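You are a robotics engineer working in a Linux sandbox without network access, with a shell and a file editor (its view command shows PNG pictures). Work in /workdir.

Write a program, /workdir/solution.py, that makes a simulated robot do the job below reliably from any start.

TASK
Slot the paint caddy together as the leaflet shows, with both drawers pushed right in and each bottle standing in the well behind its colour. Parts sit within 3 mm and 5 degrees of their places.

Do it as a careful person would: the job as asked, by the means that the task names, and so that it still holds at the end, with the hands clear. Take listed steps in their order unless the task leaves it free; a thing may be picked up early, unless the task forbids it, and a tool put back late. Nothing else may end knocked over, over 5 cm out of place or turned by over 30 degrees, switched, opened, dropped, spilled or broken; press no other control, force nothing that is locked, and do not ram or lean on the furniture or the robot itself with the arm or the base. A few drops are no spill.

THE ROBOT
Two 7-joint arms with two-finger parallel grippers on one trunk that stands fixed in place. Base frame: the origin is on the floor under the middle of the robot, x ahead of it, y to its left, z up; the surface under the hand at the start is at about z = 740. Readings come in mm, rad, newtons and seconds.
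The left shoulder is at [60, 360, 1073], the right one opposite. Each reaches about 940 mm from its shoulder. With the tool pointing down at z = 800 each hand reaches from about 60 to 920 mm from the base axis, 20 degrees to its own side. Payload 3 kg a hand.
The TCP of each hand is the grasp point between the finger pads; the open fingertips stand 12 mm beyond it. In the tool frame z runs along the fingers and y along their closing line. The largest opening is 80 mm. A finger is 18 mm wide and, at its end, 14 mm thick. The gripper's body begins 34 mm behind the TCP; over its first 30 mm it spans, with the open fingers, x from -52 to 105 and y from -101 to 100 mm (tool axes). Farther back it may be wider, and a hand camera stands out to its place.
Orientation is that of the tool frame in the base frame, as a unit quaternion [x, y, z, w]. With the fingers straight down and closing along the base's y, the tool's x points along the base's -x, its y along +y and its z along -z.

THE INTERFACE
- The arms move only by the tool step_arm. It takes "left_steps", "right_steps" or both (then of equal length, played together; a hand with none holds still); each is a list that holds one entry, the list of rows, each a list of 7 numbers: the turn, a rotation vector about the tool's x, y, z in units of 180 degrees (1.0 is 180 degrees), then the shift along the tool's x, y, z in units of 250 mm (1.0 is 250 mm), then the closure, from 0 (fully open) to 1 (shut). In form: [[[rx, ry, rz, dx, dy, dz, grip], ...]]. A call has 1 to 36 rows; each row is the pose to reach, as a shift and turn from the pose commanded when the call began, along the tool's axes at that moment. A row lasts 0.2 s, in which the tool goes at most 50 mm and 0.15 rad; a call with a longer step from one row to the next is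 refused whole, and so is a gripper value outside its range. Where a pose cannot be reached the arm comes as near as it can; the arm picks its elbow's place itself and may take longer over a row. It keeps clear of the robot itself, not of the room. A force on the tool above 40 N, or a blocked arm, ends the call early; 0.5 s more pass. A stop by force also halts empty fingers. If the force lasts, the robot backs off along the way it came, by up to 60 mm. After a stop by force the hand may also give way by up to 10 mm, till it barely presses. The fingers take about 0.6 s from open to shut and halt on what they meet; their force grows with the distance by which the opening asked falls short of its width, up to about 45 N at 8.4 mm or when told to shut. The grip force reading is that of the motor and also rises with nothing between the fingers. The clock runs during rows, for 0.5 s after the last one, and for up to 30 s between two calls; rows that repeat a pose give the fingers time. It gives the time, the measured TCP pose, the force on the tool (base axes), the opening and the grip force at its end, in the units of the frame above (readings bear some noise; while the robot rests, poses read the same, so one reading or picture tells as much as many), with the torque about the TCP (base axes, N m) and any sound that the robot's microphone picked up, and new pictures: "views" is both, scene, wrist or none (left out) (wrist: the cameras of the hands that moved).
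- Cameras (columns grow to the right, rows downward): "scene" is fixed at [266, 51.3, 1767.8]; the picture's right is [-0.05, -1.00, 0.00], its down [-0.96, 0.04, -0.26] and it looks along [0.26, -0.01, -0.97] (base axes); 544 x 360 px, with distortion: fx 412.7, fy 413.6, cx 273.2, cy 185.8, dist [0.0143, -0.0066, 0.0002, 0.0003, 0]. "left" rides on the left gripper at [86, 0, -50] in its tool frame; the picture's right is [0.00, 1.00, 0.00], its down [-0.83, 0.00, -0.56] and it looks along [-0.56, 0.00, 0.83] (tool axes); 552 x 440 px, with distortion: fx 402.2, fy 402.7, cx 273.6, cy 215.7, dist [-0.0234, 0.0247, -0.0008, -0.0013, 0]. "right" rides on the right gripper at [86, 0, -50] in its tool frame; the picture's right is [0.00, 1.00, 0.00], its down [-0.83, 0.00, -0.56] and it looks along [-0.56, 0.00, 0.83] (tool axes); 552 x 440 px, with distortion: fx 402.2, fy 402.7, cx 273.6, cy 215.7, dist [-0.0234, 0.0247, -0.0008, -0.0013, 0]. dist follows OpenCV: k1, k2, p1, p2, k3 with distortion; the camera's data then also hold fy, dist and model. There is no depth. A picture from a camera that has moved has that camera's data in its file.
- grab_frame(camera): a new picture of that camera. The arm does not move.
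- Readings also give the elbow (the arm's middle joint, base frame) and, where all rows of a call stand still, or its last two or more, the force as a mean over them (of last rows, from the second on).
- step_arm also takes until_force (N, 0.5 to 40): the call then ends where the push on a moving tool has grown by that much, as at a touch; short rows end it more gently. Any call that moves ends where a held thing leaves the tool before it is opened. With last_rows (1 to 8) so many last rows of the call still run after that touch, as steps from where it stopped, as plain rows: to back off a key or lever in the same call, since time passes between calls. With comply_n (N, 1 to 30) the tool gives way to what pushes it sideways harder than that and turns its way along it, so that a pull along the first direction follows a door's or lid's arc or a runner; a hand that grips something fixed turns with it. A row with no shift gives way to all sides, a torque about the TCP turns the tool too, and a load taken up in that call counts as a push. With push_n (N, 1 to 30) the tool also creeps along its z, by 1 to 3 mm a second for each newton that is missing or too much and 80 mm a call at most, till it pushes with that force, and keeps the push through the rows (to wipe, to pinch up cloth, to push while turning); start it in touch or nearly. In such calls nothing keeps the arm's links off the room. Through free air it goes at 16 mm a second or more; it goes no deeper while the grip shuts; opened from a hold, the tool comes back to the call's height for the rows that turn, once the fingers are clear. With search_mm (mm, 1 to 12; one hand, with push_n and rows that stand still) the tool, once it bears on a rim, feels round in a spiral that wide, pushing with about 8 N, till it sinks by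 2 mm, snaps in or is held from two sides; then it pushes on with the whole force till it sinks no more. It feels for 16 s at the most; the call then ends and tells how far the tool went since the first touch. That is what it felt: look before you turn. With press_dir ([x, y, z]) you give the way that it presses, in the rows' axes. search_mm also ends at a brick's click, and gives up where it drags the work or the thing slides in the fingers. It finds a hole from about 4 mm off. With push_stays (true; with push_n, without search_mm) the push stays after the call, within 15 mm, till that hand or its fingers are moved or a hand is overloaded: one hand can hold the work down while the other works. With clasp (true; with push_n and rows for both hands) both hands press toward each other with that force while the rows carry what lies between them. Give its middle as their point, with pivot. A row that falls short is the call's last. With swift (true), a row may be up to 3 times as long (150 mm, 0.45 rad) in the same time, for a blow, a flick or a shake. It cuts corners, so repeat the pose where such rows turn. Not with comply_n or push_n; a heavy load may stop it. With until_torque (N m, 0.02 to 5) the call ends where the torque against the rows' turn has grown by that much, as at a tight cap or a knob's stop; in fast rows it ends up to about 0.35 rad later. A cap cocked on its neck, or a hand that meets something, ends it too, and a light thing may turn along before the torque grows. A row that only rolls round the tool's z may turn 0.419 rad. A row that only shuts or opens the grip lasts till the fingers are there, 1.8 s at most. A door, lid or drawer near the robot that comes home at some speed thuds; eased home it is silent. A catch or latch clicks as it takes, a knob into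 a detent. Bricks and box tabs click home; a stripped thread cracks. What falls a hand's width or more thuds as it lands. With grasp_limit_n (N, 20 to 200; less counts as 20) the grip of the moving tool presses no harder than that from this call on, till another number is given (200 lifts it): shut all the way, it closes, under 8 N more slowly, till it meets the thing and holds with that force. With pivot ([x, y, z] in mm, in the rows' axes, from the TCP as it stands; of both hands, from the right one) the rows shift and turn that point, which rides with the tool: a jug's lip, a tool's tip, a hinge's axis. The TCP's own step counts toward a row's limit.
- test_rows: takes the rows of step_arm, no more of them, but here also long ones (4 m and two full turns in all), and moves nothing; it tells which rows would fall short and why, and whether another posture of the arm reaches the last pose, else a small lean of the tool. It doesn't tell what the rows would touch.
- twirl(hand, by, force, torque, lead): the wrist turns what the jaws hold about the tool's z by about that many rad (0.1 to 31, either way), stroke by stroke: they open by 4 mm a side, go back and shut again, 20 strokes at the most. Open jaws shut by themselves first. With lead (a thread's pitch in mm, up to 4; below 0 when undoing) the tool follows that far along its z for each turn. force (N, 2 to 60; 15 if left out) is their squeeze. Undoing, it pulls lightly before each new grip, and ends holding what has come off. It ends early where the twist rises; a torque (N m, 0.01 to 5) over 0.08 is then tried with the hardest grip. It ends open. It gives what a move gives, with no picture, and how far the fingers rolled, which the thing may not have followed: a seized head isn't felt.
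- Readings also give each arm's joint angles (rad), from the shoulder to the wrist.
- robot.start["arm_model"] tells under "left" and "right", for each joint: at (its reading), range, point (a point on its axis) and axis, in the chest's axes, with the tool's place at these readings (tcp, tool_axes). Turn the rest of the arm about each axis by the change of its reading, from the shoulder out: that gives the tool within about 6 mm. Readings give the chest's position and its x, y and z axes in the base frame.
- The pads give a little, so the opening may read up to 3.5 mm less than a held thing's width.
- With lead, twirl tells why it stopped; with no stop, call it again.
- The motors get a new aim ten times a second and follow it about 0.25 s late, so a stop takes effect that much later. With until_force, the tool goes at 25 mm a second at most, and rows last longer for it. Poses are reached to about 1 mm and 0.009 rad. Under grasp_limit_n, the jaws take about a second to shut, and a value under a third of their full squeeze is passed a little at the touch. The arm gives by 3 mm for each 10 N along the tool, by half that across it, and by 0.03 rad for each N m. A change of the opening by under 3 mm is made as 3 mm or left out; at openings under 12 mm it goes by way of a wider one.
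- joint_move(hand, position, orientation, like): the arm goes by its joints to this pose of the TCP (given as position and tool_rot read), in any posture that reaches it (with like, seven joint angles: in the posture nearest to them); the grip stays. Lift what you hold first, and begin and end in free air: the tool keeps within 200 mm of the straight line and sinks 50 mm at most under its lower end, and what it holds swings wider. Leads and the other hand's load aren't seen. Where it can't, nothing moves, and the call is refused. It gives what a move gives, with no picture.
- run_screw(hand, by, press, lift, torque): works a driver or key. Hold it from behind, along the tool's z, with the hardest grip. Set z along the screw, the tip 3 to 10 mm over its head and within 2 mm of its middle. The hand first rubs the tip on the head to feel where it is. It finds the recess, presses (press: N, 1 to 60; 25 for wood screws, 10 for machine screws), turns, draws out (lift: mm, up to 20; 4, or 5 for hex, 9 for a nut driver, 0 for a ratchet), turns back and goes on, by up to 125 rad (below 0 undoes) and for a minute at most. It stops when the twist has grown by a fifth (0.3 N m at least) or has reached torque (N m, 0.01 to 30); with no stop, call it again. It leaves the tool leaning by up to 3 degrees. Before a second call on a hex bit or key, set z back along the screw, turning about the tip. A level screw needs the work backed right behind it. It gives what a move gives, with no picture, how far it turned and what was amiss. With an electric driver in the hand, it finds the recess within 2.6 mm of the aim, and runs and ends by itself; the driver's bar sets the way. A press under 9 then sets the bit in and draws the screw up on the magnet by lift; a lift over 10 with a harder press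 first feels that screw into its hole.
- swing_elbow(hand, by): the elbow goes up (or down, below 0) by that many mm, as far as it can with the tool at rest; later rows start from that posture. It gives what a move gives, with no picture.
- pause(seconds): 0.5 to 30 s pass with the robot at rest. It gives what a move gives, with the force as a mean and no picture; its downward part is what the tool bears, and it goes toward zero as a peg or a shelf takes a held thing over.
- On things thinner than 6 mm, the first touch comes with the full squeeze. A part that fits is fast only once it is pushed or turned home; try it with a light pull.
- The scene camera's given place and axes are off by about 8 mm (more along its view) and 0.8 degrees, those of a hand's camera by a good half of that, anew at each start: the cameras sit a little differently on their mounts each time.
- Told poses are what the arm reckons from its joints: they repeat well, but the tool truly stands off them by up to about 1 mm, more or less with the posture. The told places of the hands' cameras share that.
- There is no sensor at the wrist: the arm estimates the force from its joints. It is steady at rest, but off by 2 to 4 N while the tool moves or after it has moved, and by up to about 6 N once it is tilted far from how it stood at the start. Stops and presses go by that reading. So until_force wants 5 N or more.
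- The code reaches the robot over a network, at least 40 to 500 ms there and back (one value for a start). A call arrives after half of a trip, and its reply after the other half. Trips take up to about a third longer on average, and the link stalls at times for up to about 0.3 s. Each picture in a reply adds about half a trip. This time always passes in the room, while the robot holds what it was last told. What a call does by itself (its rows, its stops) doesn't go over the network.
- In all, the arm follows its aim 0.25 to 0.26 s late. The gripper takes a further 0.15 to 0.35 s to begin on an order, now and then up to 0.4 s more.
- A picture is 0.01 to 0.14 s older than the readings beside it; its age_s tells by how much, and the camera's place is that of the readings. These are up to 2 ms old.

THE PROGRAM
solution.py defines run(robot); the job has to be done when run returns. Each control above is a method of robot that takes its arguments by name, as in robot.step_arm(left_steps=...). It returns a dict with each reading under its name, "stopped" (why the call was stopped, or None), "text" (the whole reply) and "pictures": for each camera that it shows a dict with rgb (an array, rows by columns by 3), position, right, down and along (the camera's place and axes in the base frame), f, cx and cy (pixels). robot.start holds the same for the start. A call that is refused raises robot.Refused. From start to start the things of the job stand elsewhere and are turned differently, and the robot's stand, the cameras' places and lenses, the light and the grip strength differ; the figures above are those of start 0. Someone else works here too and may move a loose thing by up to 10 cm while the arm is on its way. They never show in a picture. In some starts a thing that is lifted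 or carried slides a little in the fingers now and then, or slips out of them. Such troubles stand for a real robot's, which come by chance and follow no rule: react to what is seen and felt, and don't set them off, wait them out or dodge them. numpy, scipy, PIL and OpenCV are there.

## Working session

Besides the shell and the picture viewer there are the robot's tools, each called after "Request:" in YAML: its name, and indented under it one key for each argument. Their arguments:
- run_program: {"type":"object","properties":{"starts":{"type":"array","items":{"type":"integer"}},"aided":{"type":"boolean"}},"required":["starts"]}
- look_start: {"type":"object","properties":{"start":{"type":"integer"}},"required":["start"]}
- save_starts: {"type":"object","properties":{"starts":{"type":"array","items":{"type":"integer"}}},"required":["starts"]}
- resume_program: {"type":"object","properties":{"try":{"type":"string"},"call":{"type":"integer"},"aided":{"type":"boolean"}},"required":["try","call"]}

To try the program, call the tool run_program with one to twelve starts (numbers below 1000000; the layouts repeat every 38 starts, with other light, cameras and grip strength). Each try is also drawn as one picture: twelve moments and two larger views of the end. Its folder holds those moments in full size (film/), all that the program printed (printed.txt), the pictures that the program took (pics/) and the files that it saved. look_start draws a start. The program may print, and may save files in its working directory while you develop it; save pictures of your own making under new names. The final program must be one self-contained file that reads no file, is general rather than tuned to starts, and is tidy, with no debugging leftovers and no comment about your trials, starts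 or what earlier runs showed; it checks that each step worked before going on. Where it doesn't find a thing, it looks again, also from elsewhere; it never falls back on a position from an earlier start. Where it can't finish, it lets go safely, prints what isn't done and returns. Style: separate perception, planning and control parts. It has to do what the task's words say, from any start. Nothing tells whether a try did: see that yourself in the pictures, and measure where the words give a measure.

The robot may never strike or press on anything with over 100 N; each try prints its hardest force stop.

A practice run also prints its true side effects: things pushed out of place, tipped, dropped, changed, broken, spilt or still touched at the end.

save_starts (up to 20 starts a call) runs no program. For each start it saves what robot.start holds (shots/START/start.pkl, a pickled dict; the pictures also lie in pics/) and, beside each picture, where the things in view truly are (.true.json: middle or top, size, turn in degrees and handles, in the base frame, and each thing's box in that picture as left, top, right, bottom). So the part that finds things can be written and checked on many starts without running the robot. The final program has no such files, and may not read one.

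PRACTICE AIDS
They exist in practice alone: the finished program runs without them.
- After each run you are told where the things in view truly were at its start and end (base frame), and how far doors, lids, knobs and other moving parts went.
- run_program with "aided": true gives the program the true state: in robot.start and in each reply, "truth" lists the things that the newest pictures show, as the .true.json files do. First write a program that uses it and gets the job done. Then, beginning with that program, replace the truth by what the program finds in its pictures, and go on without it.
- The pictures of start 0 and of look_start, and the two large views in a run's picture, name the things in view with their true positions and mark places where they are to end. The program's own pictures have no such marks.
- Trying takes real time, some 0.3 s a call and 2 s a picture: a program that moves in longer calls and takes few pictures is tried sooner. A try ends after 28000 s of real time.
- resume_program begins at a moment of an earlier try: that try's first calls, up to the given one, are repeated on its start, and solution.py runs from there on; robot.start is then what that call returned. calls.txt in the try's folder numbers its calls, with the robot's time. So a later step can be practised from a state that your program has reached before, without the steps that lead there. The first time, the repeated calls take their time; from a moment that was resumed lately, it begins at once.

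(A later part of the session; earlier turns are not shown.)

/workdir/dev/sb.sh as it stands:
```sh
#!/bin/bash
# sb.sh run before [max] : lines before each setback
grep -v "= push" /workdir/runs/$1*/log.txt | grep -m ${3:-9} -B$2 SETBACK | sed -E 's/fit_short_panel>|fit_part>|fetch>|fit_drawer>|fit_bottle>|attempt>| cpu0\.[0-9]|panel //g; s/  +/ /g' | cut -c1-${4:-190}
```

Request:
run_program:
  starts: [88,96,99,100,101,102,103,104,105,106,107,108]
  aided: true

```text
start 88: the program ran to its end; ended at 786 s after 391 calls; force stops 0; side effects: none; picture: runs/042_start88/film.png
truly, at the start (base frame, mm): slotted caddy base middle [709.0, -35.0, 748.0], turned -125.0 degrees; short upright panel middle [588.0, 193.0, 778.0], turned -91.0 degrees; short upright panel middle [630.0, 192.0, 778.0], turned -91.0 degrees; short upright panel middle [672.0, 191.0, 778.0], turned -91.0 degrees; long back panel middle [714.0, 191.0, 778.0], turned -91.0 degrees; caddy top middle [757.0, -300.0, 751.0], turned 84.0 degrees; small caddy drawer middle [657.0, -173.0, 761.0], turned 89.0 degrees; small caddy drawer middle [476.0, -287.0, 761.0], turned -108.0 degrees; sealed red wash middle [451.0, -13.0, 779.0], turned 91.0 degrees; sealed green wash middle [811.0, 250.0, 779.0], turned 56.0 degrees; sealed blue wash middle [656.0, 84.0, 779.0], turned -87.0 degrees; panel holder middle [651.0, 192.0, 748.0], turned -91.0 degrees; pink mould half middle [580.0, 460.0, 749.0], turned -97.0 degrees; clamp bar middle [680.0, 425.0, 745.0], turned -87.0 degrees; paint caddy leaflet middle [929.0, -30.0, 873.0], turned -90.0 degrees
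truly, at the end (base frame, mm): slotted caddy base middle [664.0, -41.0, 748.0], turned -92.0 degrees; short upright panel middle [660.0, -40.0, 778.0], turned -2.0 degrees; short upright panel middle [662.0, 25.0, 778.0], turned -2.0 degrees; short upright panel middle [658.0, -106.0, 778.0], turned -2.0 degrees; long back panel middle [697.0, -42.0, 778.0], turned -92.0 degrees; caddy top middle [664.0, -41.0, 812.0], turned -92.0 degrees; small caddy drawer middle [660.0, -74.0, 777.0], turned -92.0 degrees; small caddy drawer middle [662.0, -7.0, 777.0], turned -92.0 degrees; sealed red wash middle [662.0, -3.0, 849.0], turned -3.0 degrees; sealed green wash middle [660.0, -41.0, 848.0], turned -35.0 degrees; sealed blue wash middle [659.0, -79.0, 849.0], turned -86.0 degrees; pink mould half middle [580.0, 460.0, 749.0], turned -97.0 degrees; model barrel middle [475.0, -665.0, 752.0], turned -90.0 degrees; figurine middle [565.0, -655.0, 753.0], turned -75.0 degrees; mould clamp base middle [625.0, 640.0, 774.0], turned -90.0 degrees; clamp bar middle [680.0, 425.0, 745.0], turned -87.0 degrees
truly, parts that move: brown box left front ear turns from 90 (shut) to 0 (open) degrees: -0 at the start, -0 to -0 on the way, -0 at the end; brown box left back ear turns from 90 (shut) to 0 (open) degrees: 0 at the start, 0 to 0 on the way, 0 at the end
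first drawer: the drawer has been moved
second drawer: the drawer has slipped out of the fingers
The caddy is put together.

start 96: the program ran to its end; ended at 632 s after 303 calls; force stops 0; side effects: none; picture: runs/042_start96/film.png
truly, at the start (base frame, mm): slotted caddy base middle [716.0, -43.0, 748.0], turned 83.0 degrees; short upright panel middle [618.0, 132.0, 778.0], turned -91.0 degrees; short upright panel middle [660.0, 131.0, 778.0], turned -91.0 degrees; short upright panel middle [701.0, 130.0, 778.0], turned -91.0 degrees; long back panel middle [743.0, 130.0, 778.0], turned -91.0 degrees; caddy top middle [779.0, -334.0, 751.0], turned 80.0 degrees; small caddy drawer middle [507.0, -169.0, 761.0], turned -158.0 degrees; small caddy drawer middle [707.0, -183.0, 761.0], turned -102.0 degrees; sealed red wash middle [567.0, -57.0, 779.0], turned 33.0 degrees; sealed green wash middle [818.0, 230.0, 779.0], turned 14.0 degrees; sealed blue wash middle [521.0, 8.0, 779.0], turned -33.0 degrees; panel holder middle [680.0, 131.0, 748.0], turned -91.0 degrees; paint caddy leaflet middle [964.0, -63.0, 873.0], turned -87.0 degrees; pink mould half middle [630.0, 460.0, 749.0], turned -97.0 degrees; clamp bar middle [730.0, 425.0, 745.0], turned -87.0 degrees
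truly, at the end (base frame, mm): slotted caddy base middle [724.0, -60.0, 748.0], turned -88.0 degrees; short upright panel middle [722.0, -126.0, 778.0], turned -178.0 degrees; long back panel middle [757.0, -59.0, 778.0], turned -88.0 degrees; caddy top middle [725.0, -60.0, 812.0], turned -88.0 degrees; small caddy drawer middle [722.0, -93.0, 777.0], turned -88.0 degrees; sealed red wash middle [720.0, -21.0, 848.0], turned 125.0 degrees; sealed green wash middle [720.0, -61.0, 848.0], turned -61.0 degrees; sealed blue wash middle [722.0, -99.0, 848.0], turned -77.0 degrees; model barrel middle [525.0, -665.0, 752.0], turned -90.0 degrees; pink mould half middle [630.0, 460.0, 749.0], turned -97.0 degrees; figurine middle [615.0, -655.0, 753.0], turned -75.0 degrees
truly, parts that move: brown box left lid wing turns from 90 (shut) to 0 (open) degrees: 0 at the start, 0 to 0 on the way, 0 at the end
The caddy is put together.

start 99: the program ran to its end; ended at 586 s after 350 calls; force stops 0; side effects: none; picture: runs/042_start99/film.png
truly, at the start (base frame, mm): slotted caddy base middle [700.0, -83.0, 748.0], turned -92.0 degrees; short upright panel middle [571.0, 89.0, 778.0], turned -56.0 degrees; short upright panel middle [605.0, 112.0, 778.0], turned -56.0 degrees; short upright panel middle [640.0, 136.0, 778.0], turned -56.0 degrees; long back panel middle [675.0, 159.0, 778.0], turned -56.0 degrees; caddy top middle [785.0, -310.0, 751.0], turned 90.0 degrees; small caddy drawer middle [549.0, -218.0, 761.0], turned -127.0 degrees; small caddy drawer middle [644.0, -338.0, 761.0], turned -141.0 degrees; sealed red wash middle [845.0, -143.0, 779.0], turned 93.0 degrees; sealed green wash middle [609.0, -17.0, 779.0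], turned 133.0 degrees; sealed blue wash middle [643.0, -213.0, 779.0], turned -23.0 degrees; panel holder middle [623.0, 124.0, 748.0], turned -56.0 degrees; pink mould half middle [630.0, 410.0, 749.0], turned -97.0 degrees; clamp bar middle [730.0, 375.0, 745.0], turned -87.0 degrees
truly, at the end (base frame, mm): short upright panel middle [496.0, 5.0, 778.0], turned -15.0 degrees; long back panel middle [516.0, -69.0, 778.0], turned -105.0 degrees; caddy top middle [484.0, -60.0, 812.0], turned -105.0 degrees; sealed green wash middle [480.0, -59.0, 849.0], turned -92.0 degrees; sealed blue wash middle [471.0, -96.0, 849.0], turned -68.0 degrees; pink mould half middle [630.0, 410.0, 749.0], turned -97.0 degrees; model barrel middle [525.0, -715.0, 752.0], turned -90.0 degrees
placing of the base: the green bottle has slipped out of the fingers
first drawer: the drawer has slipped out of the fingers
The caddy is put together.

start 100: the program ran to its end; ended at 471 s after 291 calls; force stops 0; side effects: none; picture: runs/042_start100/film.png
truly, at the start (base frame, mm): slotted caddy base middle [542.0, -57.0, 748.0], turned -17.0 degrees; short upright panel middle [566.0, 101.0, 778.0], turned -53.0 degrees; short upright panel middle [600.0, 126.0, 778.0], turned -53.0 degrees; short upright panel middle [633.0, 152.0, 778.0], turned -53.0 degrees; long back panel middle [667.0, 177.0, 778.0], turned -53.0 degrees; caddy top middle [760.0, -161.0, 751.0], turned -85.0 degrees; small caddy drawer middle [575.0, -198.0, 761.0], turned -95.0 degrees; small caddy drawer middle [584.0, -293.0, 761.0], turned 41.0 degrees; sealed red wash middle [725.0, -287.0, 779.0], turned 152.0 degrees; sealed green wash middle [794.0, 65.0,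 779.0], turned -5.0 degrees; sealed blue wash middle [704.0, -31.0, 779.0], turned 140.0 degrees; panel holder middle [617.0, 139.0, 748.0], turned -53.0 degrees; pink mould half middle [630.0, 410.0, 749.0], turned -97.0 degrees; clamp bar middle [730.0, 375.0, 745.0], turned -87.0 degrees; paint caddy leaflet middle [953.0, -59.0, 873.0], turned -90.0 degrees
truly, at the end (base frame, mm): short upright panel middle [501.0, 27.0, 778.0], turned 1.0 degrees; short upright panel middle [503.0, -105.0, 778.0], turned 0.0 degrees; long back panel middle [539.0, -39.0, 778.0], turned -90.0 degrees; caddy top middle [506.0, -39.0, 812.0], turned -90.0 degrees; sealed red wash middle [502.0, -1.0, 848.0], turned -115.0 degrees; sealed green wash middle [503.0, -40.0, 848.0], turned -79.0 degrees; sealed blue wash middle [502.0, -77.0, 848.0], turned 91.0 degrees; pink mould half middle [630.0, 410.0, 749.0], turned -97.0 degrees; model barrel middle [525.0, -715.0, 752.0], turned -90.0 degrees; mould clamp base middle [675.0, 590.0, 774.0], turned -90.0 degrees
The caddy is put together.

start 101: the program ran to its end; ended at 727 s after 383 calls; force stops 0; side effects: none; picture: runs/042_start101/film.png
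truly, at the start (base frame, mm): slotted caddy base middle [659.0, 57.0, 748.0], turned -19.0 degrees; short upright panel middle [630.0, 214.0, 778.0], turned -79.0 degrees; short upright panel middle [671.0, 222.0, 778.0], turned -79.0 degrees; short upright panel middle [713.0, 230.0, 778.0], turned -79.0 degrees; long back panel middle [754.0, 239.0, 778.0], turned -79.0 degrees; caddy top middle [749.0, -196.0, 751.0], turned 161.0 degrees; small caddy drawer middle [567.0, -114.0, 761.0], turned 158.0 degrees; small caddy drawer middle [716.0, -345.0, 761.0], turned -126.0 degrees; sealed red wash middle [784.0, -60.0, 779.0], turned -94.0 degrees; sealed green wash middle [847.0, 137.0, 779.0], turned -127.0 degrees; sealed blue wash middle [557.0, 167.0, 779.0], turned -127.0 degrees; pink mould half middle [630.0, 460.0, 749.0], turned -97.0 degrees; panel holder middle [692.0, 226.0, 748.0], turned -79.0 degrees; clamp bar middle [730.0, 425.0, 745.0], turned -87.0 degrees; paint caddy leaflet middle [979.0, -30.0, 873.0], turned -90.0 degrees
truly, at the end (base frame, mm): slotted caddy base middle [542.0, 41.0, 748.0], turned -88.0 degrees; short upright panel middle [541.0, -25.0, 778.0], turned 2.0 degrees; short upright panel middle [536.0, 107.0, 778.0], turned 2.0 degrees; long back panel middle [576.0, 42.0, 778.0], turned -88.0 degrees; caddy top middle [543.0, 42.0, 812.0], turned -88.0 degrees; sealed red wash middle [537.0, 80.0, 848.0], turned 172.0 degrees; sealed green wash middle [538.0, 42.0, 848.0], turned 107.0 degrees; sealed blue wash middle [540.0, 3.0, 848.0], turned -125.0 degrees; model barrel middle [525.0, -665.0, 752.0], turned -90.0 degrees; pink mould half middle [630.0, 460.0, 749.0], turned -97.0 degrees; figurine middle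 [615.0, -655.0, 753.0], turned -75.0 degrees
truly, parts that move: brown box left back ear turns from 90 (shut) to 0 (open) degrees: 0 at the start, 0 to 0 on the way, 0 at the end
first drawer: the drawer has slipped out of the fingers
green bottle: the green bottle has slipped out of the fingers
The caddy is put together.

start 102: the program ran to its end; ended at 791 s after 427 calls; force stops 0; side effects: none; picture: runs/042_start102/film.png
truly, at the start (base frame, mm): slotted caddy base middle [656.0, 112.0, 748.0], turned -76.0 degrees; short upright panel middle [536.0, 305.0, 778.0], turned -93.0 degrees; short upright panel middle [578.0, 303.0, 778.0], turned -93.0 degrees; short upright panel middle [620.0, 301.0, 778.0], turned -93.0 degrees; long back panel middle [662.0, 298.0, 778.0], turned -93.0 degrees; caddy top middle [734.0, -150.0, 751.0], turned -95.0 degrees; small caddy drawer middle [514.0, -28.0, 761.0], turned -94.0 degrees; small caddy drawer middle [605.0, -206.0, 761.0], turned 119.0 degrees; sealed red wash middle [443.0, 57.0, 779.0], turned 70.0 degrees; sealed green wash middle [764.0, 141.0, 779.0], turned -165.0 degrees; sealed blue wash middle [534.0, 61.0, 779.0], turned -173.0 degrees; panel holder middle [599.0, 302.0, 748.0], turned -93.0 degrees; pink mould half middle [580.0, 560.0, 749.0], turned -97.0 degrees; clamp bar middle [680.0, 525.0, 745.0], turned -87.0 degrees
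truly, at the end (base frame, mm): slotted caddy base middle [644.0, 121.0, 748.0], turned -89.0 degrees; short upright panel middle [640.0, 121.0, 778.0], turned 1.0 degrees; short upright panel middle [641.0, 55.0, 778.0], turned 0.0 degrees; short upright panel middle [640.0, 187.0, 778.0], turned 1.0 degrees; long back panel middle [678.0, 121.0, 778.0], turned -89.0 degrees; caddy top middle [645.0, 121.0, 812.0], turned -90.0 degrees; small caddy drawer middle [641.0, 154.0, 777.0], turned -89.0 degrees; small caddy drawer middle [641.0, 88.0, 777.0], turned -89.0 degrees; sealed red wash middle [641.0, 158.0, 848.0], turned -14.0 degrees; sealed green wash middle [641.0, 120.0, 848.0], turned 107.0 degrees; sealed blue wash middle [641.0, 82.0, 848.0], turned 94.0 degrees; model barrel middle [475.0, -565.0, 752.0], turned -90.0 degrees; figurine middle [565.0, -555.0, 753.0], turned -75.0 degrees; pink mould half middle [580.0, 560.0, 749.0], turned -97.0 degrees; brown box left front ear middle [464.0, -665.0, 741.0], turned to -0.0 degrees (shut 90.0, open 0.0); brown box left side middle [551.0, -664.0, 741.0], turned to -0.0 degrees (shut 90.0, open 0.0)
truly, parts that move: brown box left front ear turns from 90 (shut) to 0 (open) degrees: -0 at the start, -0 to -0 on the way, -0 at the end; brown box left side turns from 90 (shut) to 0 (open) degrees: -0 at the start, -0 to -0 on the way, -0 at the end
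first drawer: the drawer has slipped out of the fingers
first drawer: the drawer has slipped out of the fingers
first drawer: the drawer has slipped out of the fingers
first drawer: the drawer has slipped out of the fingers
The caddy is put together.

start 103: the program ran to its end; ended at 732 s after 361 calls; force stops 0; side effects: none; picture: runs/042_start103/film.png
truly, at the start (base frame, mm): slotted caddy base middle [514.0, 60.0, 748.0], turned 180.0 degrees; short upright panel middle [554.0, 266.0, 778.0], turned -100.0 degrees; short upright panel middle [595.0, 259.0, 778.0], turned -100.0 degrees; short upright panel middle [637.0, 251.0, 778.0], turned -100.0 degrees; long back panel middle [678.0, 244.0, 778.0], turned -100.0 degrees; caddy top middle [724.0, -233.0, 751.0], turned 75.0 degrees; small caddy drawer middle [708.0, 25.0, 761.0], turned -121.0 degrees; small caddy drawer middle [577.0, -149.0, 761.0], turned -106.0 degrees; sealed red wash middle [652.0, 96.0, 779.0], turned -84.0 degrees; sealed green wash middle [784.0, 181.0, 779.0], turned 36.0 degrees; sealed blue wash middle [475.0, 209.0, 779.0], turned 58.0 degrees; panel holder middle [616.0, 255.0, 748.0], turned -100.0 degrees; paint caddy leaflet middle [929.0, 70.0, 873.0], turned -90.0 degrees; pink mould half middle [580.0, 560.0, 749.0], turned -97.0 degrees; clamp bar middle [680.0, 525.0, 745.0], turned -87.0 degrees
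truly, at the end (base frame, mm): slotted caddy base middle [523.0, 40.0, 748.0], turned -91.0 degrees; short upright panel middle [520.0, 40.0, 778.0], turned -1.0 degrees; short upright panel middle [521.0, 106.0, 778.0], turned -1.0 degrees; short upright panel middle [518.0, -26.0, 778.0], turned -1.0 degrees; caddy top middle [524.0, 40.0, 811.0], turned -91.0 degrees; small caddy drawer middle [521.0, 73.0, 777.0], turned -91.0 degrees; small caddy drawer middle [520.0, 8.0, 777.0], turned -91.0 degrees; sealed red wash middle [521.0, 77.0, 848.0], turned 139.0 degrees; sealed green wash middle [521.0, 39.0, 848.0], turned -53.0 degrees; sealed blue wash middle [519.0, 1.0, 848.0], turned 87.0 degrees; model barrel middle [475.0, -565.0, 752.0], turned -90.0 degrees; figurine middle [565.0, -555.0, 753.0], turned -75.0 degrees; pink mould half middle [580.0, 560.0, 749.0], turned -97.0 degrees; brown box left front ear middle [464.0, -664.0, 741.0], turned to -0.0 degrees (shut 90.0, open 0.0); brown box left side middle [551.0, -664.0, 741.0], turned to -0.0 degrees (shut 90.0, open 0.0); model altar middle [655.0, -560.0, 750.0], turned -99.0 degrees
truly, parts that move: brown box inner wall turns from 90 (shut) to 0 (open) degrees: -0 at the start, -0 to -0 on the way, -0 at the end; brown box front wall turns from 90 (shut) to 0 (open) degrees: -0 at the start, -0 to -0 on the way, -0 at the end; brown box left front ear turns from 90 (shut) to 0 (open) degrees: -0 at the start, -0 to -0 on the way, -0 at the end; brown box left side turns from 90 (shut) to 0 (open) degrees: -0 at the start, -0 to -0 on the way, -0 at the end; brown box left back ear turns from 90 (shut) to 0 (open) degrees: 0 at the start, 0 to 0 on the way, 0 at the end; brown box left lid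 wing turns from 90 (shut) to 0 (open) degrees: 0 at the start, 0 to 0 on the way, 0 at the end
first short panel: the short panel has slipped out of the fingers
second drawer: the drawer has slipped out of the fingers
The caddy is put together.

start 104: the program ran to its end; ended at 332 s after 188 calls; force stops 0; side effects: none; picture: runs/042_start104/film.png
truly, at the start (base frame, mm): slotted caddy base middle [577.0, 23.0, 748.0], turned 119.0 degrees; short upright panel middle [707.0, 143.0, 778.0], turned -90.0 degrees; short upright panel middle [749.0, 143.0, 778.0], turned -90.0 degrees; short upright panel middle [791.0, 143.0, 778.0], turned -90.0 degrees; long back panel middle [833.0, 143.0, 778.0], turned -90.0 degrees; caddy top middle [761.0, -49.0, 751.0], turned 68.0 degrees; small caddy drawer middle [566.0, -163.0, 761.0], turned 87.0 degrees; small caddy drawer middle [720.0, -199.0, 761.0], turned -90.0 degrees; sealed red wash middle [778.0, -326.0, 779.0], turned 6.0 degrees; sealed green wash middle [560.0, 182.0, 779.0], turned -6.0 degrees; sealed blue wash middle [615.0, -307.0, 779.0], turned -176.0 degrees; panel holder middle [770.0, 143.0, 748.0], turned -90.0 degrees; clamp bar middle [730.0, 425.0, 745.0], turned -87.0 degrees; paint caddy leaflet middle [976.0, -81.0, 873.0], turned -90.0 degrees; pink mould half middle [630.0, 460.0, 749.0], turned -97.0 degrees; sealed casting stone tub middle [1000.0, 305.0, 813.0], turned -98.0 degrees
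truly, at the end (base frame, mm): slotted caddy base middle [562.0, 20.0, 748.0], turned -90.0 degrees; short upright panel middle [558.0, 20.0, 778.0], turned 0.0 degrees; short upright panel middle [559.0, -46.0, 778.0], turned 1.0 degrees; short upright panel middle [558.0, 86.0, 778.0], turned 0.0 degrees; long back panel middle [835.0, 102.0, 778.0], turned -100.0 degrees; caddy top middle [761.0, -49.0, 751.0], turned 68.0 degrees; small caddy drawer middle [566.0, -163.0, 761.0], turned 87.0 degrees; small caddy drawer middle [720.0, -199.0, 761.0], turned -90.0 degrees; sealed red wash middle [778.0, -326.0, 779.0], turned 6.0 degrees; sealed green wash middle [560.0, 182.0, 779.0], turned -6.0 degrees; sealed blue wash middle [615.0, -307.0, 779.0], turned -176.0 degrees; model barrel middle [525.0, -665.0, 752.0], turned -90.0 degrees; figurine middle [615.0, -655.0, 753.0], turned -75.0 degrees
back panel: the back panel has slipped out of the fingers
back panel: no back panel is ready to be taken
back panel: no back panel is ready to be taken
back panel: no back panel is ready to be taken
back panel: no back panel is ready to be taken
back panel: no back panel is ready to be taken
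back panel: no back panel is ready to be taken
back panel: no back panel is ready to be taken
Not done: back panel, top, first drawer, second drawer, blue bottle, green bottle, red bottle, last check

start 105: the program ran to its end; ended at 507 s after 279 calls; force stops 0; side effects: none; picture: runs/042_start105/film.png
truly, at the start (base frame, mm): slotted caddy base middle [623.0, 95.0, 748.0], turned 98.0 degrees; short upright panel middle [561.0, 286.0, 778.0], turned -67.0 degrees; short upright panel middle [600.0, 302.0, 778.0], turned -67.0 degrees; short upright panel middle [639.0, 319.0, 778.0], turned -67.0 degrees; long back panel middle [678.0, 335.0, 778.0], turned -67.0 degrees; caddy top middle [745.0, -123.0, 751.0], turned 83.0 degrees; small caddy drawer middle [589.0, -70.0, 761.0], turned -106.0 degrees; small caddy drawer middle [483.0, -142.0, 761.0], turned 16.0 degrees; sealed red wash middle [478.0, -26.0, 779.0], turned 86.0 degrees; sealed green wash middle [478.0, 58.0, 779.0], turned -12.0 degrees; sealed blue wash middle [774.0, 294.0, 779.0], turned -32.0 degrees; panel holder middle [619.0, 310.0, 748.0], turned -67.0 degrees; pink mould half middle [580.0, 560.0, 749.0], turned -97.0 degrees; paint caddy leaflet middle [922.0, 52.0, 873.0], turned -89.0 degrees; clamp bar middle [680.0, 525.0, 745.0], turned -87.0 degrees
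truly, at the end (base frame, mm): slotted caddy base middle [683.0, 80.0, 748.0], turned -91.0 degrees; short upright panel middle [680.0, 80.0, 778.0], turned -1.0 degrees; short upright panel middle [681.0, 146.0, 778.0], turned -1.0 degrees; short upright panel middle [678.0, 14.0, 778.0], turned -1.0 degrees; long back panel middle [717.0, 79.0, 778.0], turned -91.0 degrees; caddy top middle [684.0, 80.0, 812.0], turned -91.0 degrees; small caddy drawer middle [681.0, 113.0, 777.0], turned -91.0 degrees; small caddy drawer middle [679.0, 48.0, 777.0], turned -91.0 degrees; sealed red wash middle [681.0, 117.0, 848.0], turned -3.0 degrees; sealed green wash middle [680.0, 79.0, 848.0], turned 32.0 degrees; sealed blue wash middle [678.0, 41.0, 848.0], turned -107.0 degrees; model barrel middle [475.0, -565.0, 752.0], turned -90.0 degrees; figurine middle [565.0, -555.0, 753.0], turned -75.0 degrees; pink mould half middle [580.0, 560.0, 749.0], turned -97.0 degrees; brown box left front ear middle [464.0, -665.0, 741.0], turned to -0.0 degrees (shut 90.0, open 0.0); brown box left side middle [551.0, -664.0, 741.0], turned to -0.0 degrees (shut 90.0, open 0.0)
truly, parts that move: brown box left front ear turns from 90 (shut) to 0 (open) degrees: -0 at the start, -0 to -0 on the way, -0 at the end; brown box left side turns from 90 (shut) to 0 (open) degrees: -0 at the start, -0 to -0 on the way, -0 at the end
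The caddy is put together.

start 106: the program ran to its end; ended at 669 s after 326 calls; force stops 0; side effects: none; picture: runs/042_start106/film.png
truly, at the start (base frame, mm): slotted caddy base middle [698.0, -124.0, 748.0], turned 18.0 degrees; short upright panel middle [532.0, 169.0, 778.0], turned -125.0 degrees; short upright panel middle [566.0, 145.0, 778.0], turned -125.0 degrees; short upright panel middle [601.0, 121.0, 778.0], turned -125.0 degrees; long back panel middle [635.0, 98.0, 778.0], turned -125.0 degrees; caddy top middle [738.0, -295.0, 751.0], turned 115.0 degrees; small caddy drawer middle [558.0, -223.0, 761.0], turned 158.0 degrees; small caddy drawer middle [588.0, -362.0, 761.0], turned -155.0 degrees; sealed red wash middle [565.0, -107.0, 779.0], turned 76.0 degrees; sealed green wash middle [506.0, -93.0, 779.0], turned 50.0 degrees; sealed blue wash middle [784.0, 9.0, 779.0], turned -103.0 degrees; clamp bar middle [680.0, 375.0, 745.0], turned -87.0 degrees; panel holder middle [583.0, 133.0, 748.0], turned -125.0 degrees; pink mould half middle [580.0, 410.0, 749.0], turned -97.0 degrees; sealed casting stone tub middle [950.0, 255.0, 813.0], turned -98.0 degrees; mould clamp base middle [625.0, 590.0, 774.0], turned -90.0 degrees
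truly, at the end (base frame, mm): slotted caddy base middle [582.0, -81.0, 748.0], turned -103.0 degrees; short upright panel middle [579.0, -80.0, 778.0], turned 167.0 degrees; short upright panel middle [593.0, -16.0, 778.0], turned -13.0 degrees; short upright panel middle [564.0, -144.0, 778.0], turned 167.0 degrees; long back panel middle [615.0, -88.0, 778.0], turned -103.0 degrees; caddy top middle [583.0, -81.0, 811.0], turned -103.0 degrees; small caddy drawer middle [572.0, -112.0, 777.0], turned -103.0 degrees; small caddy drawer middle [586.0, -48.0, 777.0], turned -103.0 degrees; sealed red wash middle [587.0, -44.0, 848.0], turned -21.0 degrees; sealed green wash middle [579.0, -79.0, 848.0], turned 126.0 degrees; sealed blue wash middle [571.0, -118.0, 848.0], turned -161.0 degrees; pink mould half middle [580.0, 410.0, 749.0], turned -97.0 degrees; model barrel middle [475.0, -715.0, 752.0], turned -90.0 degrees; mould clamp base middle [625.0, 590.0, 774.0], turned -90.0 degrees; figurine middle [565.0, -705.0, 753.0], turned -75.0 degrees; clamp bar middle [680.0, 375.0, 745.0], turned -87.0 degrees
The caddy is put together.

start 107: the program ran to its end; ended at 552 s after 307 calls; force stops 0; side effects: none; picture: runs/042_start107/film.png
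truly, at the start (base frame, mm): slotted caddy base middle [549.0, -7.0, 748.0], turned -142.0 degrees; short upright panel middle [623.0, 241.0, 778.0], turned -104.0 degrees; short upright panel middle [664.0, 231.0, 778.0], turned -104.0 degrees; short upright panel middle [705.0, 221.0, 778.0], turned -104.0 degrees; long back panel middle [746.0, 211.0, 778.0], turned -104.0 degrees; caddy top middle [775.0, 11.0, 751.0], turned 103.0 degrees; small caddy drawer middle [683.0, -126.0, 761.0], turned -172.0 degrees; small caddy drawer middle [622.0, -274.0, 761.0], turned 64.0 degrees; sealed red wash middle [665.0, -32.0, 779.0], turned 90.0 degrees; sealed green wash middle [816.0, 167.0, 779.0], turned 171.0 degrees; sealed blue wash middle [496.0, 113.0, 779.0], turned 74.0 degrees; panel holder middle [684.0, 226.0, 748.0], turned -104.0 degrees; pink mould half middle [630.0, 460.0, 749.0], turned -97.0 degrees; clamp bar middle [730.0, 425.0, 745.0], turned -87.0 degrees; mould clamp base middle [675.0, 640.0, 774.0], turned -90.0 degrees; sealed casting stone tub middle [1000.0, 305.0, 813.0], turned -98.0 degrees
truly, at the end (base frame, mm): slotted caddy base middle [505.0, -20.0, 748.0], turned -91.0 degrees; short upright panel middle [501.0, -20.0, 778.0], turned -2.0 degrees; short upright panel middle [500.0, -86.0, 778.0], turned -1.0 degrees; short upright panel middle [503.0, 46.0, 778.0], turned 179.0 degrees; long back panel middle [539.0, -20.0, 778.0], turned -91.0 degrees; caddy top middle [506.0, -20.0, 812.0], turned -91.0 degrees; small caddy drawer middle [501.0, -52.0, 777.0], turned -91.0 degrees; small caddy drawer middle [503.0, 13.0, 777.0], turned -91.0 degrees; sealed red wash middle [503.0, 17.0, 848.0], turned -6.0 degrees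; sealed green wash middle [502.0, -21.0, 848.0], turned 96.0 degrees; sealed blue wash middle [501.0, -58.0, 848.0], turned 87.0 degrees; model barrel middle [525.0, -665.0, 752.0], turned -90.0 degrees; figurine middle [615.0, -655.0, 753.0], turned -75.0 degrees
top: the top has been moved
The caddy is put together.

start 108: the program ran to its end; ended at 632 s after 358 calls; force stops 0; side effects: none; picture: runs/042_start108/film.png
truly, at the start (base frame, mm): slotted caddy base middle [755.0, -87.0, 748.0], turned -14.0 degrees; short upright panel middle [536.0, 126.0, 778.0], turned -70.0 degrees; short upright panel middle [575.0, 140.0, 778.0], turned -70.0 degrees; short upright panel middle [615.0, 155.0, 778.0], turned -70.0 degrees; long back panel middle [654.0, 169.0, 778.0], turned -70.0 degrees; caddy top middle [421.0, -228.0, 751.0], turned 94.0 degrees; small caddy drawer middle [771.0, -283.0, 761.0], turned 134.0 degrees; small caddy drawer middle [607.0, -263.0, 761.0], turned -86.0 degrees; sealed red wash middle [740.0, 43.0, 779.0], turned -138.0 degrees; sealed green wash middle [572.0, -70.0, 779.0], turned 103.0 degrees; sealed blue wash middle [936.0, -319.0, 779.0], turned 152.0 degrees; panel holder middle [595.0, 148.0, 748.0], turned -70.0 degrees; clamp bar middle [730.0, 375.0, 745.0], turned -87.0 degrees; pink mould half middle [630.0, 410.0, 749.0], turned -97.0 degrees; sealed casting stone tub middle [1000.0, 255.0, 813.0], turned -98.0 degrees; paint caddy leaflet middle [966.0, -67.0, 873.0], turned -93.0 degrees
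truly, at the end (base frame, mm): slotted caddy base middle [663.0, -79.0, 748.0], turned -88.0 degrees; short upright panel middle [659.0, -79.0, 778.0], turned -178.0 degrees; short upright panel middle [657.0, -14.0, 778.0], turned 2.0 degrees; short upright panel middle [662.0, -145.0, 778.0], turned -178.0 degrees; long back panel middle [697.0, -78.0, 778.0], turned -88.0 degrees; caddy top middle [664.0, -79.0, 812.0], turned -88.0 degrees; small caddy drawer middle [661.0, -112.0, 777.0], turned -88.0 degrees; small caddy drawer middle [659.0, -46.0, 777.0], turned -88.0 degrees; sealed red wash middle [659.0, -42.0, 849.0], turned 135.0 degrees; sealed green wash middle [660.0, -78.0, 849.0], turned -163.0 degrees; sealed blue wash middle [662.0, -117.0, 849.0], turned 113.0 degrees; model barrel middle [525.0, -715.0, 752.0], turned -90.0 degrees
first drawer: the drawer has slipped out of the fingers
The caddy is put together.
```

```bash
cd /workdir && python dev/st.py 042; bash dev/sb.sh 042_start104 14 1 | cut -c1-220; grep -n "slipped" -A28 runs/042_start104/log.txt | cut -c1-220 | head -50
```

```text
042_start88 J1 0.8 J3 0.8 swing 17 jm 6 picks 14 hover 11 lineup 11 feel 8 dr 4 conf F/N 0 23 reach 0 front [-37.5, -37.4]
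     57 117.7 SPACE red bottle MISSING [0. 0. 0.] tilt 0.0
     57 117.7 SPACE red bottle MISSING [0. 0. 0.] tilt 0.0
     145  292.0 HELD short panel d=[ 0.46 -0.01 18.02] r=[-0.71 0.61 0.18] sup=[ 1. 66.] cpu0.5
     201 395.8 SETBACK enter_drawer>fetch>pick>grip the drawer has been moved
     286 568.9 SETBACK fetch>pick>lift>move the drawer has slipped out of the fingers
     363  731.4 HELD green bottle d=[1.07 0.16 4.61] r=[-0.14 0.01 0.04] sup=[ 0.92 79. ] cpu0.3
042_start96 J1 0.9 J3 0.7 swing 12 jm 5 picks 12 hover 10 lineup 11 feel 8 dr 4 conf F/N 0 0 reach 0 front [-37.0, -36.8]
     112  244.2 HELD short panel d=[ 0.39 0.61 10.41] r=[-0.11 -0.04 -0.19] sup=[ 0.98 48. ] cpu0.6
042_start99 J1 1.0 J3 1.3 swing 15 jm 7 picks 13 hover 10 lineup 10 feel 8 dr 4 conf F/N 0 0 reach 0 front [-37.9, -37.8]
     68 112.3 SETBACK park>put_down>set_down>move the green bottle has slipped out of the fingers
     77 126.2 SPACE green bottle fallen [776.35 175.17 752.26] tilt 90.0
     193  321.3 HELD top d=[0.95 0.36 2.43] r=[-0.1 3.86 0.03] sup=[ 0.91 266. ] cpu0.1
     209 342.8 SETBACK fetch>pick>lift>move the drawer has slipped out of the fingers
042_start100 J1 0.8 J3 0.7 swing 10 jm 5 picks 11 hover 10 lineup 10 feel 8 dr 4 conf F/N 0 0 reach 0 front [-38.0, -37.5]
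042_start101 J1 1.2 J3 0.9 swing 16 jm 7 picks 14 hover 10 lineup 10 feel 8 dr 4 conf F/N 0 0 reach 0 front [-37.8, -37.2]
     151 266.8 SETBACK fetch>pick>lift>move the drawer has slipped out of the fingers
     273 497.3 SETBACK hover>travel>go>move the green bottle has slipped out of the fingers
     281 511.9 SPACE green bottle MISSING [707.62 95.49 877.05] tilt 3.0
     281 511.9 SPACE green bottle MISSING [707.62 95.49 877.05] tilt 3.0
     305 568.7 SPACE green bottle fallen [ 710.99 -225.84 752.65] tilt 91.0
042_start102 J1 1.2 J3 1.0 swing 13 jm 9 picks 16 hover 10 lineup 12 feel 8 dr 4 conf F/N 0 0 reach 0 front [-37.4, -37.2]
     163 278.5 SETBACK hover>travel>go>move the drawer has slipped out of the fingers
     171 294.6 SPACE drawer fallen [602.07 -42.3 773.12] tilt 90.0
     188 334.7 SETBACK hand_over>travel>go>move the drawer has slipped out of the fingers
     196 349.7 SPACE drawer MISSING [612.67 -24.2 923.82] tilt 98.0
     196 349.7 SPACE drawer MISSING [612.67 -24.2 923.82] tilt 98.0
     229 426.9 SETBACK hover>travel>go>move the drawer has slipped out of the fingers
     238 444.9 SPACE drawer fallen [661.87 15.3 768.76] tilt 89.0
     289 549.7 SETBACK fetch>pick>lift>move the drawer has slipped out of the fingers
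042_start103 J1 0.8 J3 0.7 swing 10 jm 5 picks 14 hover 12 lineup 11 feel 9 dr 4 conf F/N 0 11 reach 0 front [-37.8, -37.5]
     50 100.6 SETBACK fit_part>slot_in>line_up>move the short panel has slipped out of the fingers
     66 136.4 SPACE short panel fallen [484.34 64.16 759.69] tilt 90.0
     261 535.3 SETBACK set_down>travel>go>move the drawer has slipped out of the fingers
042_start104 J1 0.8 J3 1.0 swing 8 jm 4 picks 4 hover 3 lineup 3 feel 3 dr 0 conf F/N 0 0 reach 0 front []
     117 196.8 SETBACK fetch>pick>lift>move the back panel has slipped out of the fingers
     126 210.4 SPACE back panel fallen [841.46 142.44 777.74] tilt 161.0
     146 253.3 SPACE panel holder MISSING [770.26 143.03 740. ] tilt 0.0
     146 253.3 SPACE back panel fallen [838.13 122.29 777.59] tilt 162.0
     146 253.3 SPACE panel holder MISSING [770.26 143.03 740. ] tilt 0.0
     166 294.2 SPACE panel holder MISSING [766.48 128.64 740. ] tilt 0.0
     166 294.2 SPACE back panel fallen [835.75 102.29 777.6 ] tilt 162.0
     166 294.2 SPACE panel holder MISSING [766.48 128.64 740. ] tilt 0.0
     174 314.1 SETBACK attempt>fit_part>fetch no back panel is ready to be taken
     176 316.3 SETBACK attempt>fit_part>fetch no back panel is ready to be taken
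     178 318.4 SETBACK attempt>fit_part>fetch no back panel is ready to be taken
     180 320.6 SETBACK attempt>fit_part>fetch no back panel is ready to be taken
     182 322.7 SETBACK attempt>fit_part>fetch no back panel is ready to be taken
     184 324.8 SETBACK attempt>fit_part>fetch no back panel is ready to be taken
     186 326.9 SETBACK attempt>fit_part>fetch no back panel is ready to be taken
042_start105 J1 0.9 J3 0.6 swing 6 jm 3 picks 11 hover 10 lineup 10 feel 8 dr 4 conf F/N 0 0 reach 0 front [-37.0, -37.0]
042_start106 J1 0.7 J3 0.7 swing 9 jm 6 picks 13 hover 10 lineup 11 feel 8 dr 4 conf F/N 0 0 reach 0 front [-37.0, -37.2]
042_start107 J1 1.0 J3 0.7 swing 12 jm 7 picks 12 hover 10 lineup 11 feel 8 dr 4 conf F/N 0 0 reach 0 front [-37.6, -37.2]
     133 242.1 SETBACK fit_part>fetch>pick>grip the top has been moved
042_start108 J1 0.9 J3 0.8 swing 7 jm 8 picks 14 hover 11 lineup 11 feel 8 dr 4 conf F/N 0 0 reach 0 front [-37.4, -37.4]
     176 315.3 SETBACK attempt>fit_drawer>enter_drawer>move the drawer has slipped out of the fingers
 108 183.0 l LOOK slot_in holder:0.5/0.1 top:0.6/0.2 base:0.5/0.3 green bottle:0.4/0.0 
 108 183.0 CONFIRM short True [ 0.17 0.21 -0.19] [ 0.37 -0.09 0. ] [ 1. 32.]
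 108 183.0 ===== fit_part
 108 183.0 PICK back 1.7 l w6 lean 15>15 tcp [-26. 0. 16.]
 109 184.6 l pick>grip>set_opening 2 [559.2, 86.5, 857.1] F [-1, 0, -1] w 23.5 J [0.4, 0.4, 0.1, 2.1, -0.1, 0.6, 0.5]
 110 188.1 l grip>travel>go>move 15 [834.0, 167.9, 859.0] F [-2, 0, -2] w 23.5 J [-0.0, 1.1, 0.4, 0.9, -0.2, 1.1, -1.4]
 111 188.1 l LOOK pick>grip>expect holder:1.3/0.2 top:0.8/0.1 red bottle:1.8/0.0 
 112 189.3 l pick>grip>move 2 [833.0, 168.1, 844.0] F [-2, 2, 0] w 23.5 J [-0.0, 1.1, 0.4, 1.0, -0.2, 1.1, -1.4]
 113 192.7 l pick>grip>feel 14 [833.4, 167.9, 794.0] F [-2, 0, 0] w 23.5 J [-0.0, 1.2, 0.4, 0.9, -0.2, 1.0, -1.4]
 114 192.7 l LOOK pick>grip holder:0.6/0.2 top:0.6/0.0 
 115 194.2 l pick>grip>close_on>set_opening 2 [833.4, 168.0, 794.1] F [-2, 0, 0] w 5.8 J [-0.0, 1.2, 0.4, 0.9, -0.2, 1.0, -1.4]
 116 195.4 l pick>move 3 [833.5, 167.7, 805.6] F [-2, 0, -2] w 5.8 J [-0.0, 1.2, 0.4, 0.9, -0.2, 1.0, -1.4]
 117 196.8 l pick>lift>move 6 [833.7, 167.9, 897.1] F [-2, 0, 0] w 0.0 stopped in row 5 (left hand): the held t J [-0.0, 1.1, 0.4, 1.0, -0.1, 1.1, -1.3]
 117 196.8 TEXT stopped in row 5 (left hand): the held thing left the tool; the commanded pose is now the measured one [-0.045, 1.066, 0.449, 0.951, -0.145, 1.126, -1.344]
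 117 196.8 SETBACK pick>lift>move the back has slipped out of the fingers
143: 117  196.8 SETBACK fetch>pick>lift>move the back panel has slipped out of the fingers
144- 117  196.8 ===== recover
145- 118  198.2 l attempt>review>recover>set_opening 2 [833.8, 167.8, 897.5] F [-3, 0, 0] w 15.9  J [-0.0, 1.1, 0.4, 1.0, -0.1, 1.1, -1.3]
146- 119  200.0 l find_missing>look_round>view_point>set_opening 2 [833.7, 167.8, 897.5] F [-3, 0, 0] w 80.0  J [-0.0, 1.1, 0.4, 1.0, -0.1, 1.1, -1.3]
147- 120  201.1 l view_point>travel>go>raise_elbow swing_elbow [833.6, 167.4, 897.2] F [-1, 0, -1] w 80.0  J [0.1, 1.0, 0.2, 1.0, 0.1, 1.1, -1.4]
148- 120  201.1 TEXT left hand out of reach, approached as far as the arm can: row 1 [0.063, 1.031, 0.239, 0.953, 0.059, 1.122, -1.419]
149- 121  204.3 l view_point>travel>go>move 13 [738.9, 168.3, 964.0] F [-1, 0, 0] w 80.0  J [0.4, 0.6, -0.1, 1.5, 0.1, 1.0, -0.0]
150- 122  204.3 l LOOK take_stock>find_missing>look_round>view_point panel holder:0.9/0.2 top:0.9/0.1 missing ['back panel'] cpu0.1
151- 123  206.7 l view_point>travel>go>move 8 [756.6, 79.5, 963.7] F [-1, 0, 0] w 80.0  J [0.5, 0.8, -0.2, 1.2, 0.2, 1.2, 1.0]
152- 124  206.7 l LOOK take_stock>find_missing>look_round>view_point panel holder:0.5/0.1 top:0.4/0.1 missing ['back panel'] cpu0.1
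153- 125  210.4 l view_point>travel>go>move 15 [800.9, 235.2, 963.4] F [-2, 0, 0] w 80.0  J [0.1, 0.8, 0.1, 1.2, -0.1, 1.2, -1.0]
154- 126  210.4 l LOOK take_stock>find_missing>look_round>view_point panel holder:1.4/0.2 top:0.5/0.1 missing ['back panel'] cpu0.1
155- 126  210.4 SPACE back panel fallen [841.46 142.44 777.74] tilt 161.0
156- 126  210.4 ===== push
157- 127  216.5 l review>take_stock>push>set_opening 2 [801.0, 235.2, 963.4] F [-2, 0, 0] w 0.0  J [0.1, 0.8, 0.1, 1.2, -0.1, 1.2, -1.0]
158- 128  218.2 l push>travel>go>move 6 [841.0, 228.9, 858.4] F [-2, 1, 1] w 0.0  J [-0.0, 1.1, 0.2, 1.0, 0.0, 1.1, -1.5]
159- 129  218.2 l LOOK review>take_stock>push>expect panel holder:1.0/0.1 top:0.6/0.1 base:1.8/1.0 back panel:0.3/0.2 missing ['drawer'] cpu0.2
160- 130  223.5 l review>take_stock>push>feel 22 [841.7, 228.7, 771.4] F [-1, 1, 0] w 0.0  J [0.0, 1.3, 0.2, 0.9, 0.0, 1.0, -1.5]
161- 131  225.7 l review>take_stock>push>feel 7 [841.1, 203.4, 772.1] F [-1, 1, -1] w 0.0  J [0.0, 1.3, 0.2, 0.8, 0.0, 1.0, -1.5]
162- 132  226.6 l review>take_stock>push>move 2 [841.9, 207.9, 772.3] F [-1, 0, -1] w 0.0  J [0.0, 1.3, 0.2, 0.8, 0.0, 1.0, -1.5]
163- 133  228.2 l take_stock>push>lift>move 5 [841.6, 208.0, 859.1] F [-2, 0, 0] w 0.0  J [0.0, 1.1, 0.2, 0.9, 0.0, 1.1, -1.5]
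164- 134  229.8 l find_missing>look_round>view_point>set_opening 2 [841.7, 207.9, 859.1] F [-2, 0, 0] w 79.5  J [0.0, 1.1, 0.2, 0.9, 0.0, 1.1, -1.5]
165- 135  232.9 l view_point>travel>go>move 12 [539.1, -135.1, 980.9] F [-1, 1, -1] w 79.5  J [0.7, 0.7, 0.1, 1.2, -0.1, 1.5, 0.0]
166- 136  232.9 l LOOK take_stock>find_missing>look_round>view_point top:1.1/0.1 base:1.6/0.9 drawer:0.3/0.0 blue bottle:0.6/0.0 drawer:FOUND[ 566. -162.] missing ['back panel'] cpu0.3
167- 137  236.2 l view_point>travel>go>move 12 [531.0, -176.8, 981.4] F [-2, 1, 0] w 79.5  J [0.8, 0.7, -0.0, 1.3, 0.3, 1.3, 1.1]
168- 138  236.2 l LOOK take_stock>find_missing>look_round>view_point top:0.4/0.0 base:0.2/0.1 drawer:0.5/0.2 drawer:0.3/0.0 red bottle:0.7/0.0 blue bottle:0.2/0.0 missing ['back panel'] cpu0.1
169- 139  242.8 l view_point>travel>go>move 28 [581.6, -128.2, 981.3] F [0, -1, -1] w 79.5  J [0.7, 0.7, 0.2, 1.3, -0.4, 1.3, -1.1]
170- 140  242.8 l LOOK take_stock>find_missing>look_round>view_point top:0.3/0.0 base:0.3/0.1 drawer:0.4/0.0 drawer:0.3/0.1 blue bottle:0.3/0.0 missing ['back panel'] cpu0.1
171- 141  246.8 l view_point>travel>go>move 16 [747.3, 150.9, 963.3] F [-1, 0, -1] w 79.5  J [0.4, 0.6, -0.1, 1.4, 0.1, 1.1, -0.0]
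```

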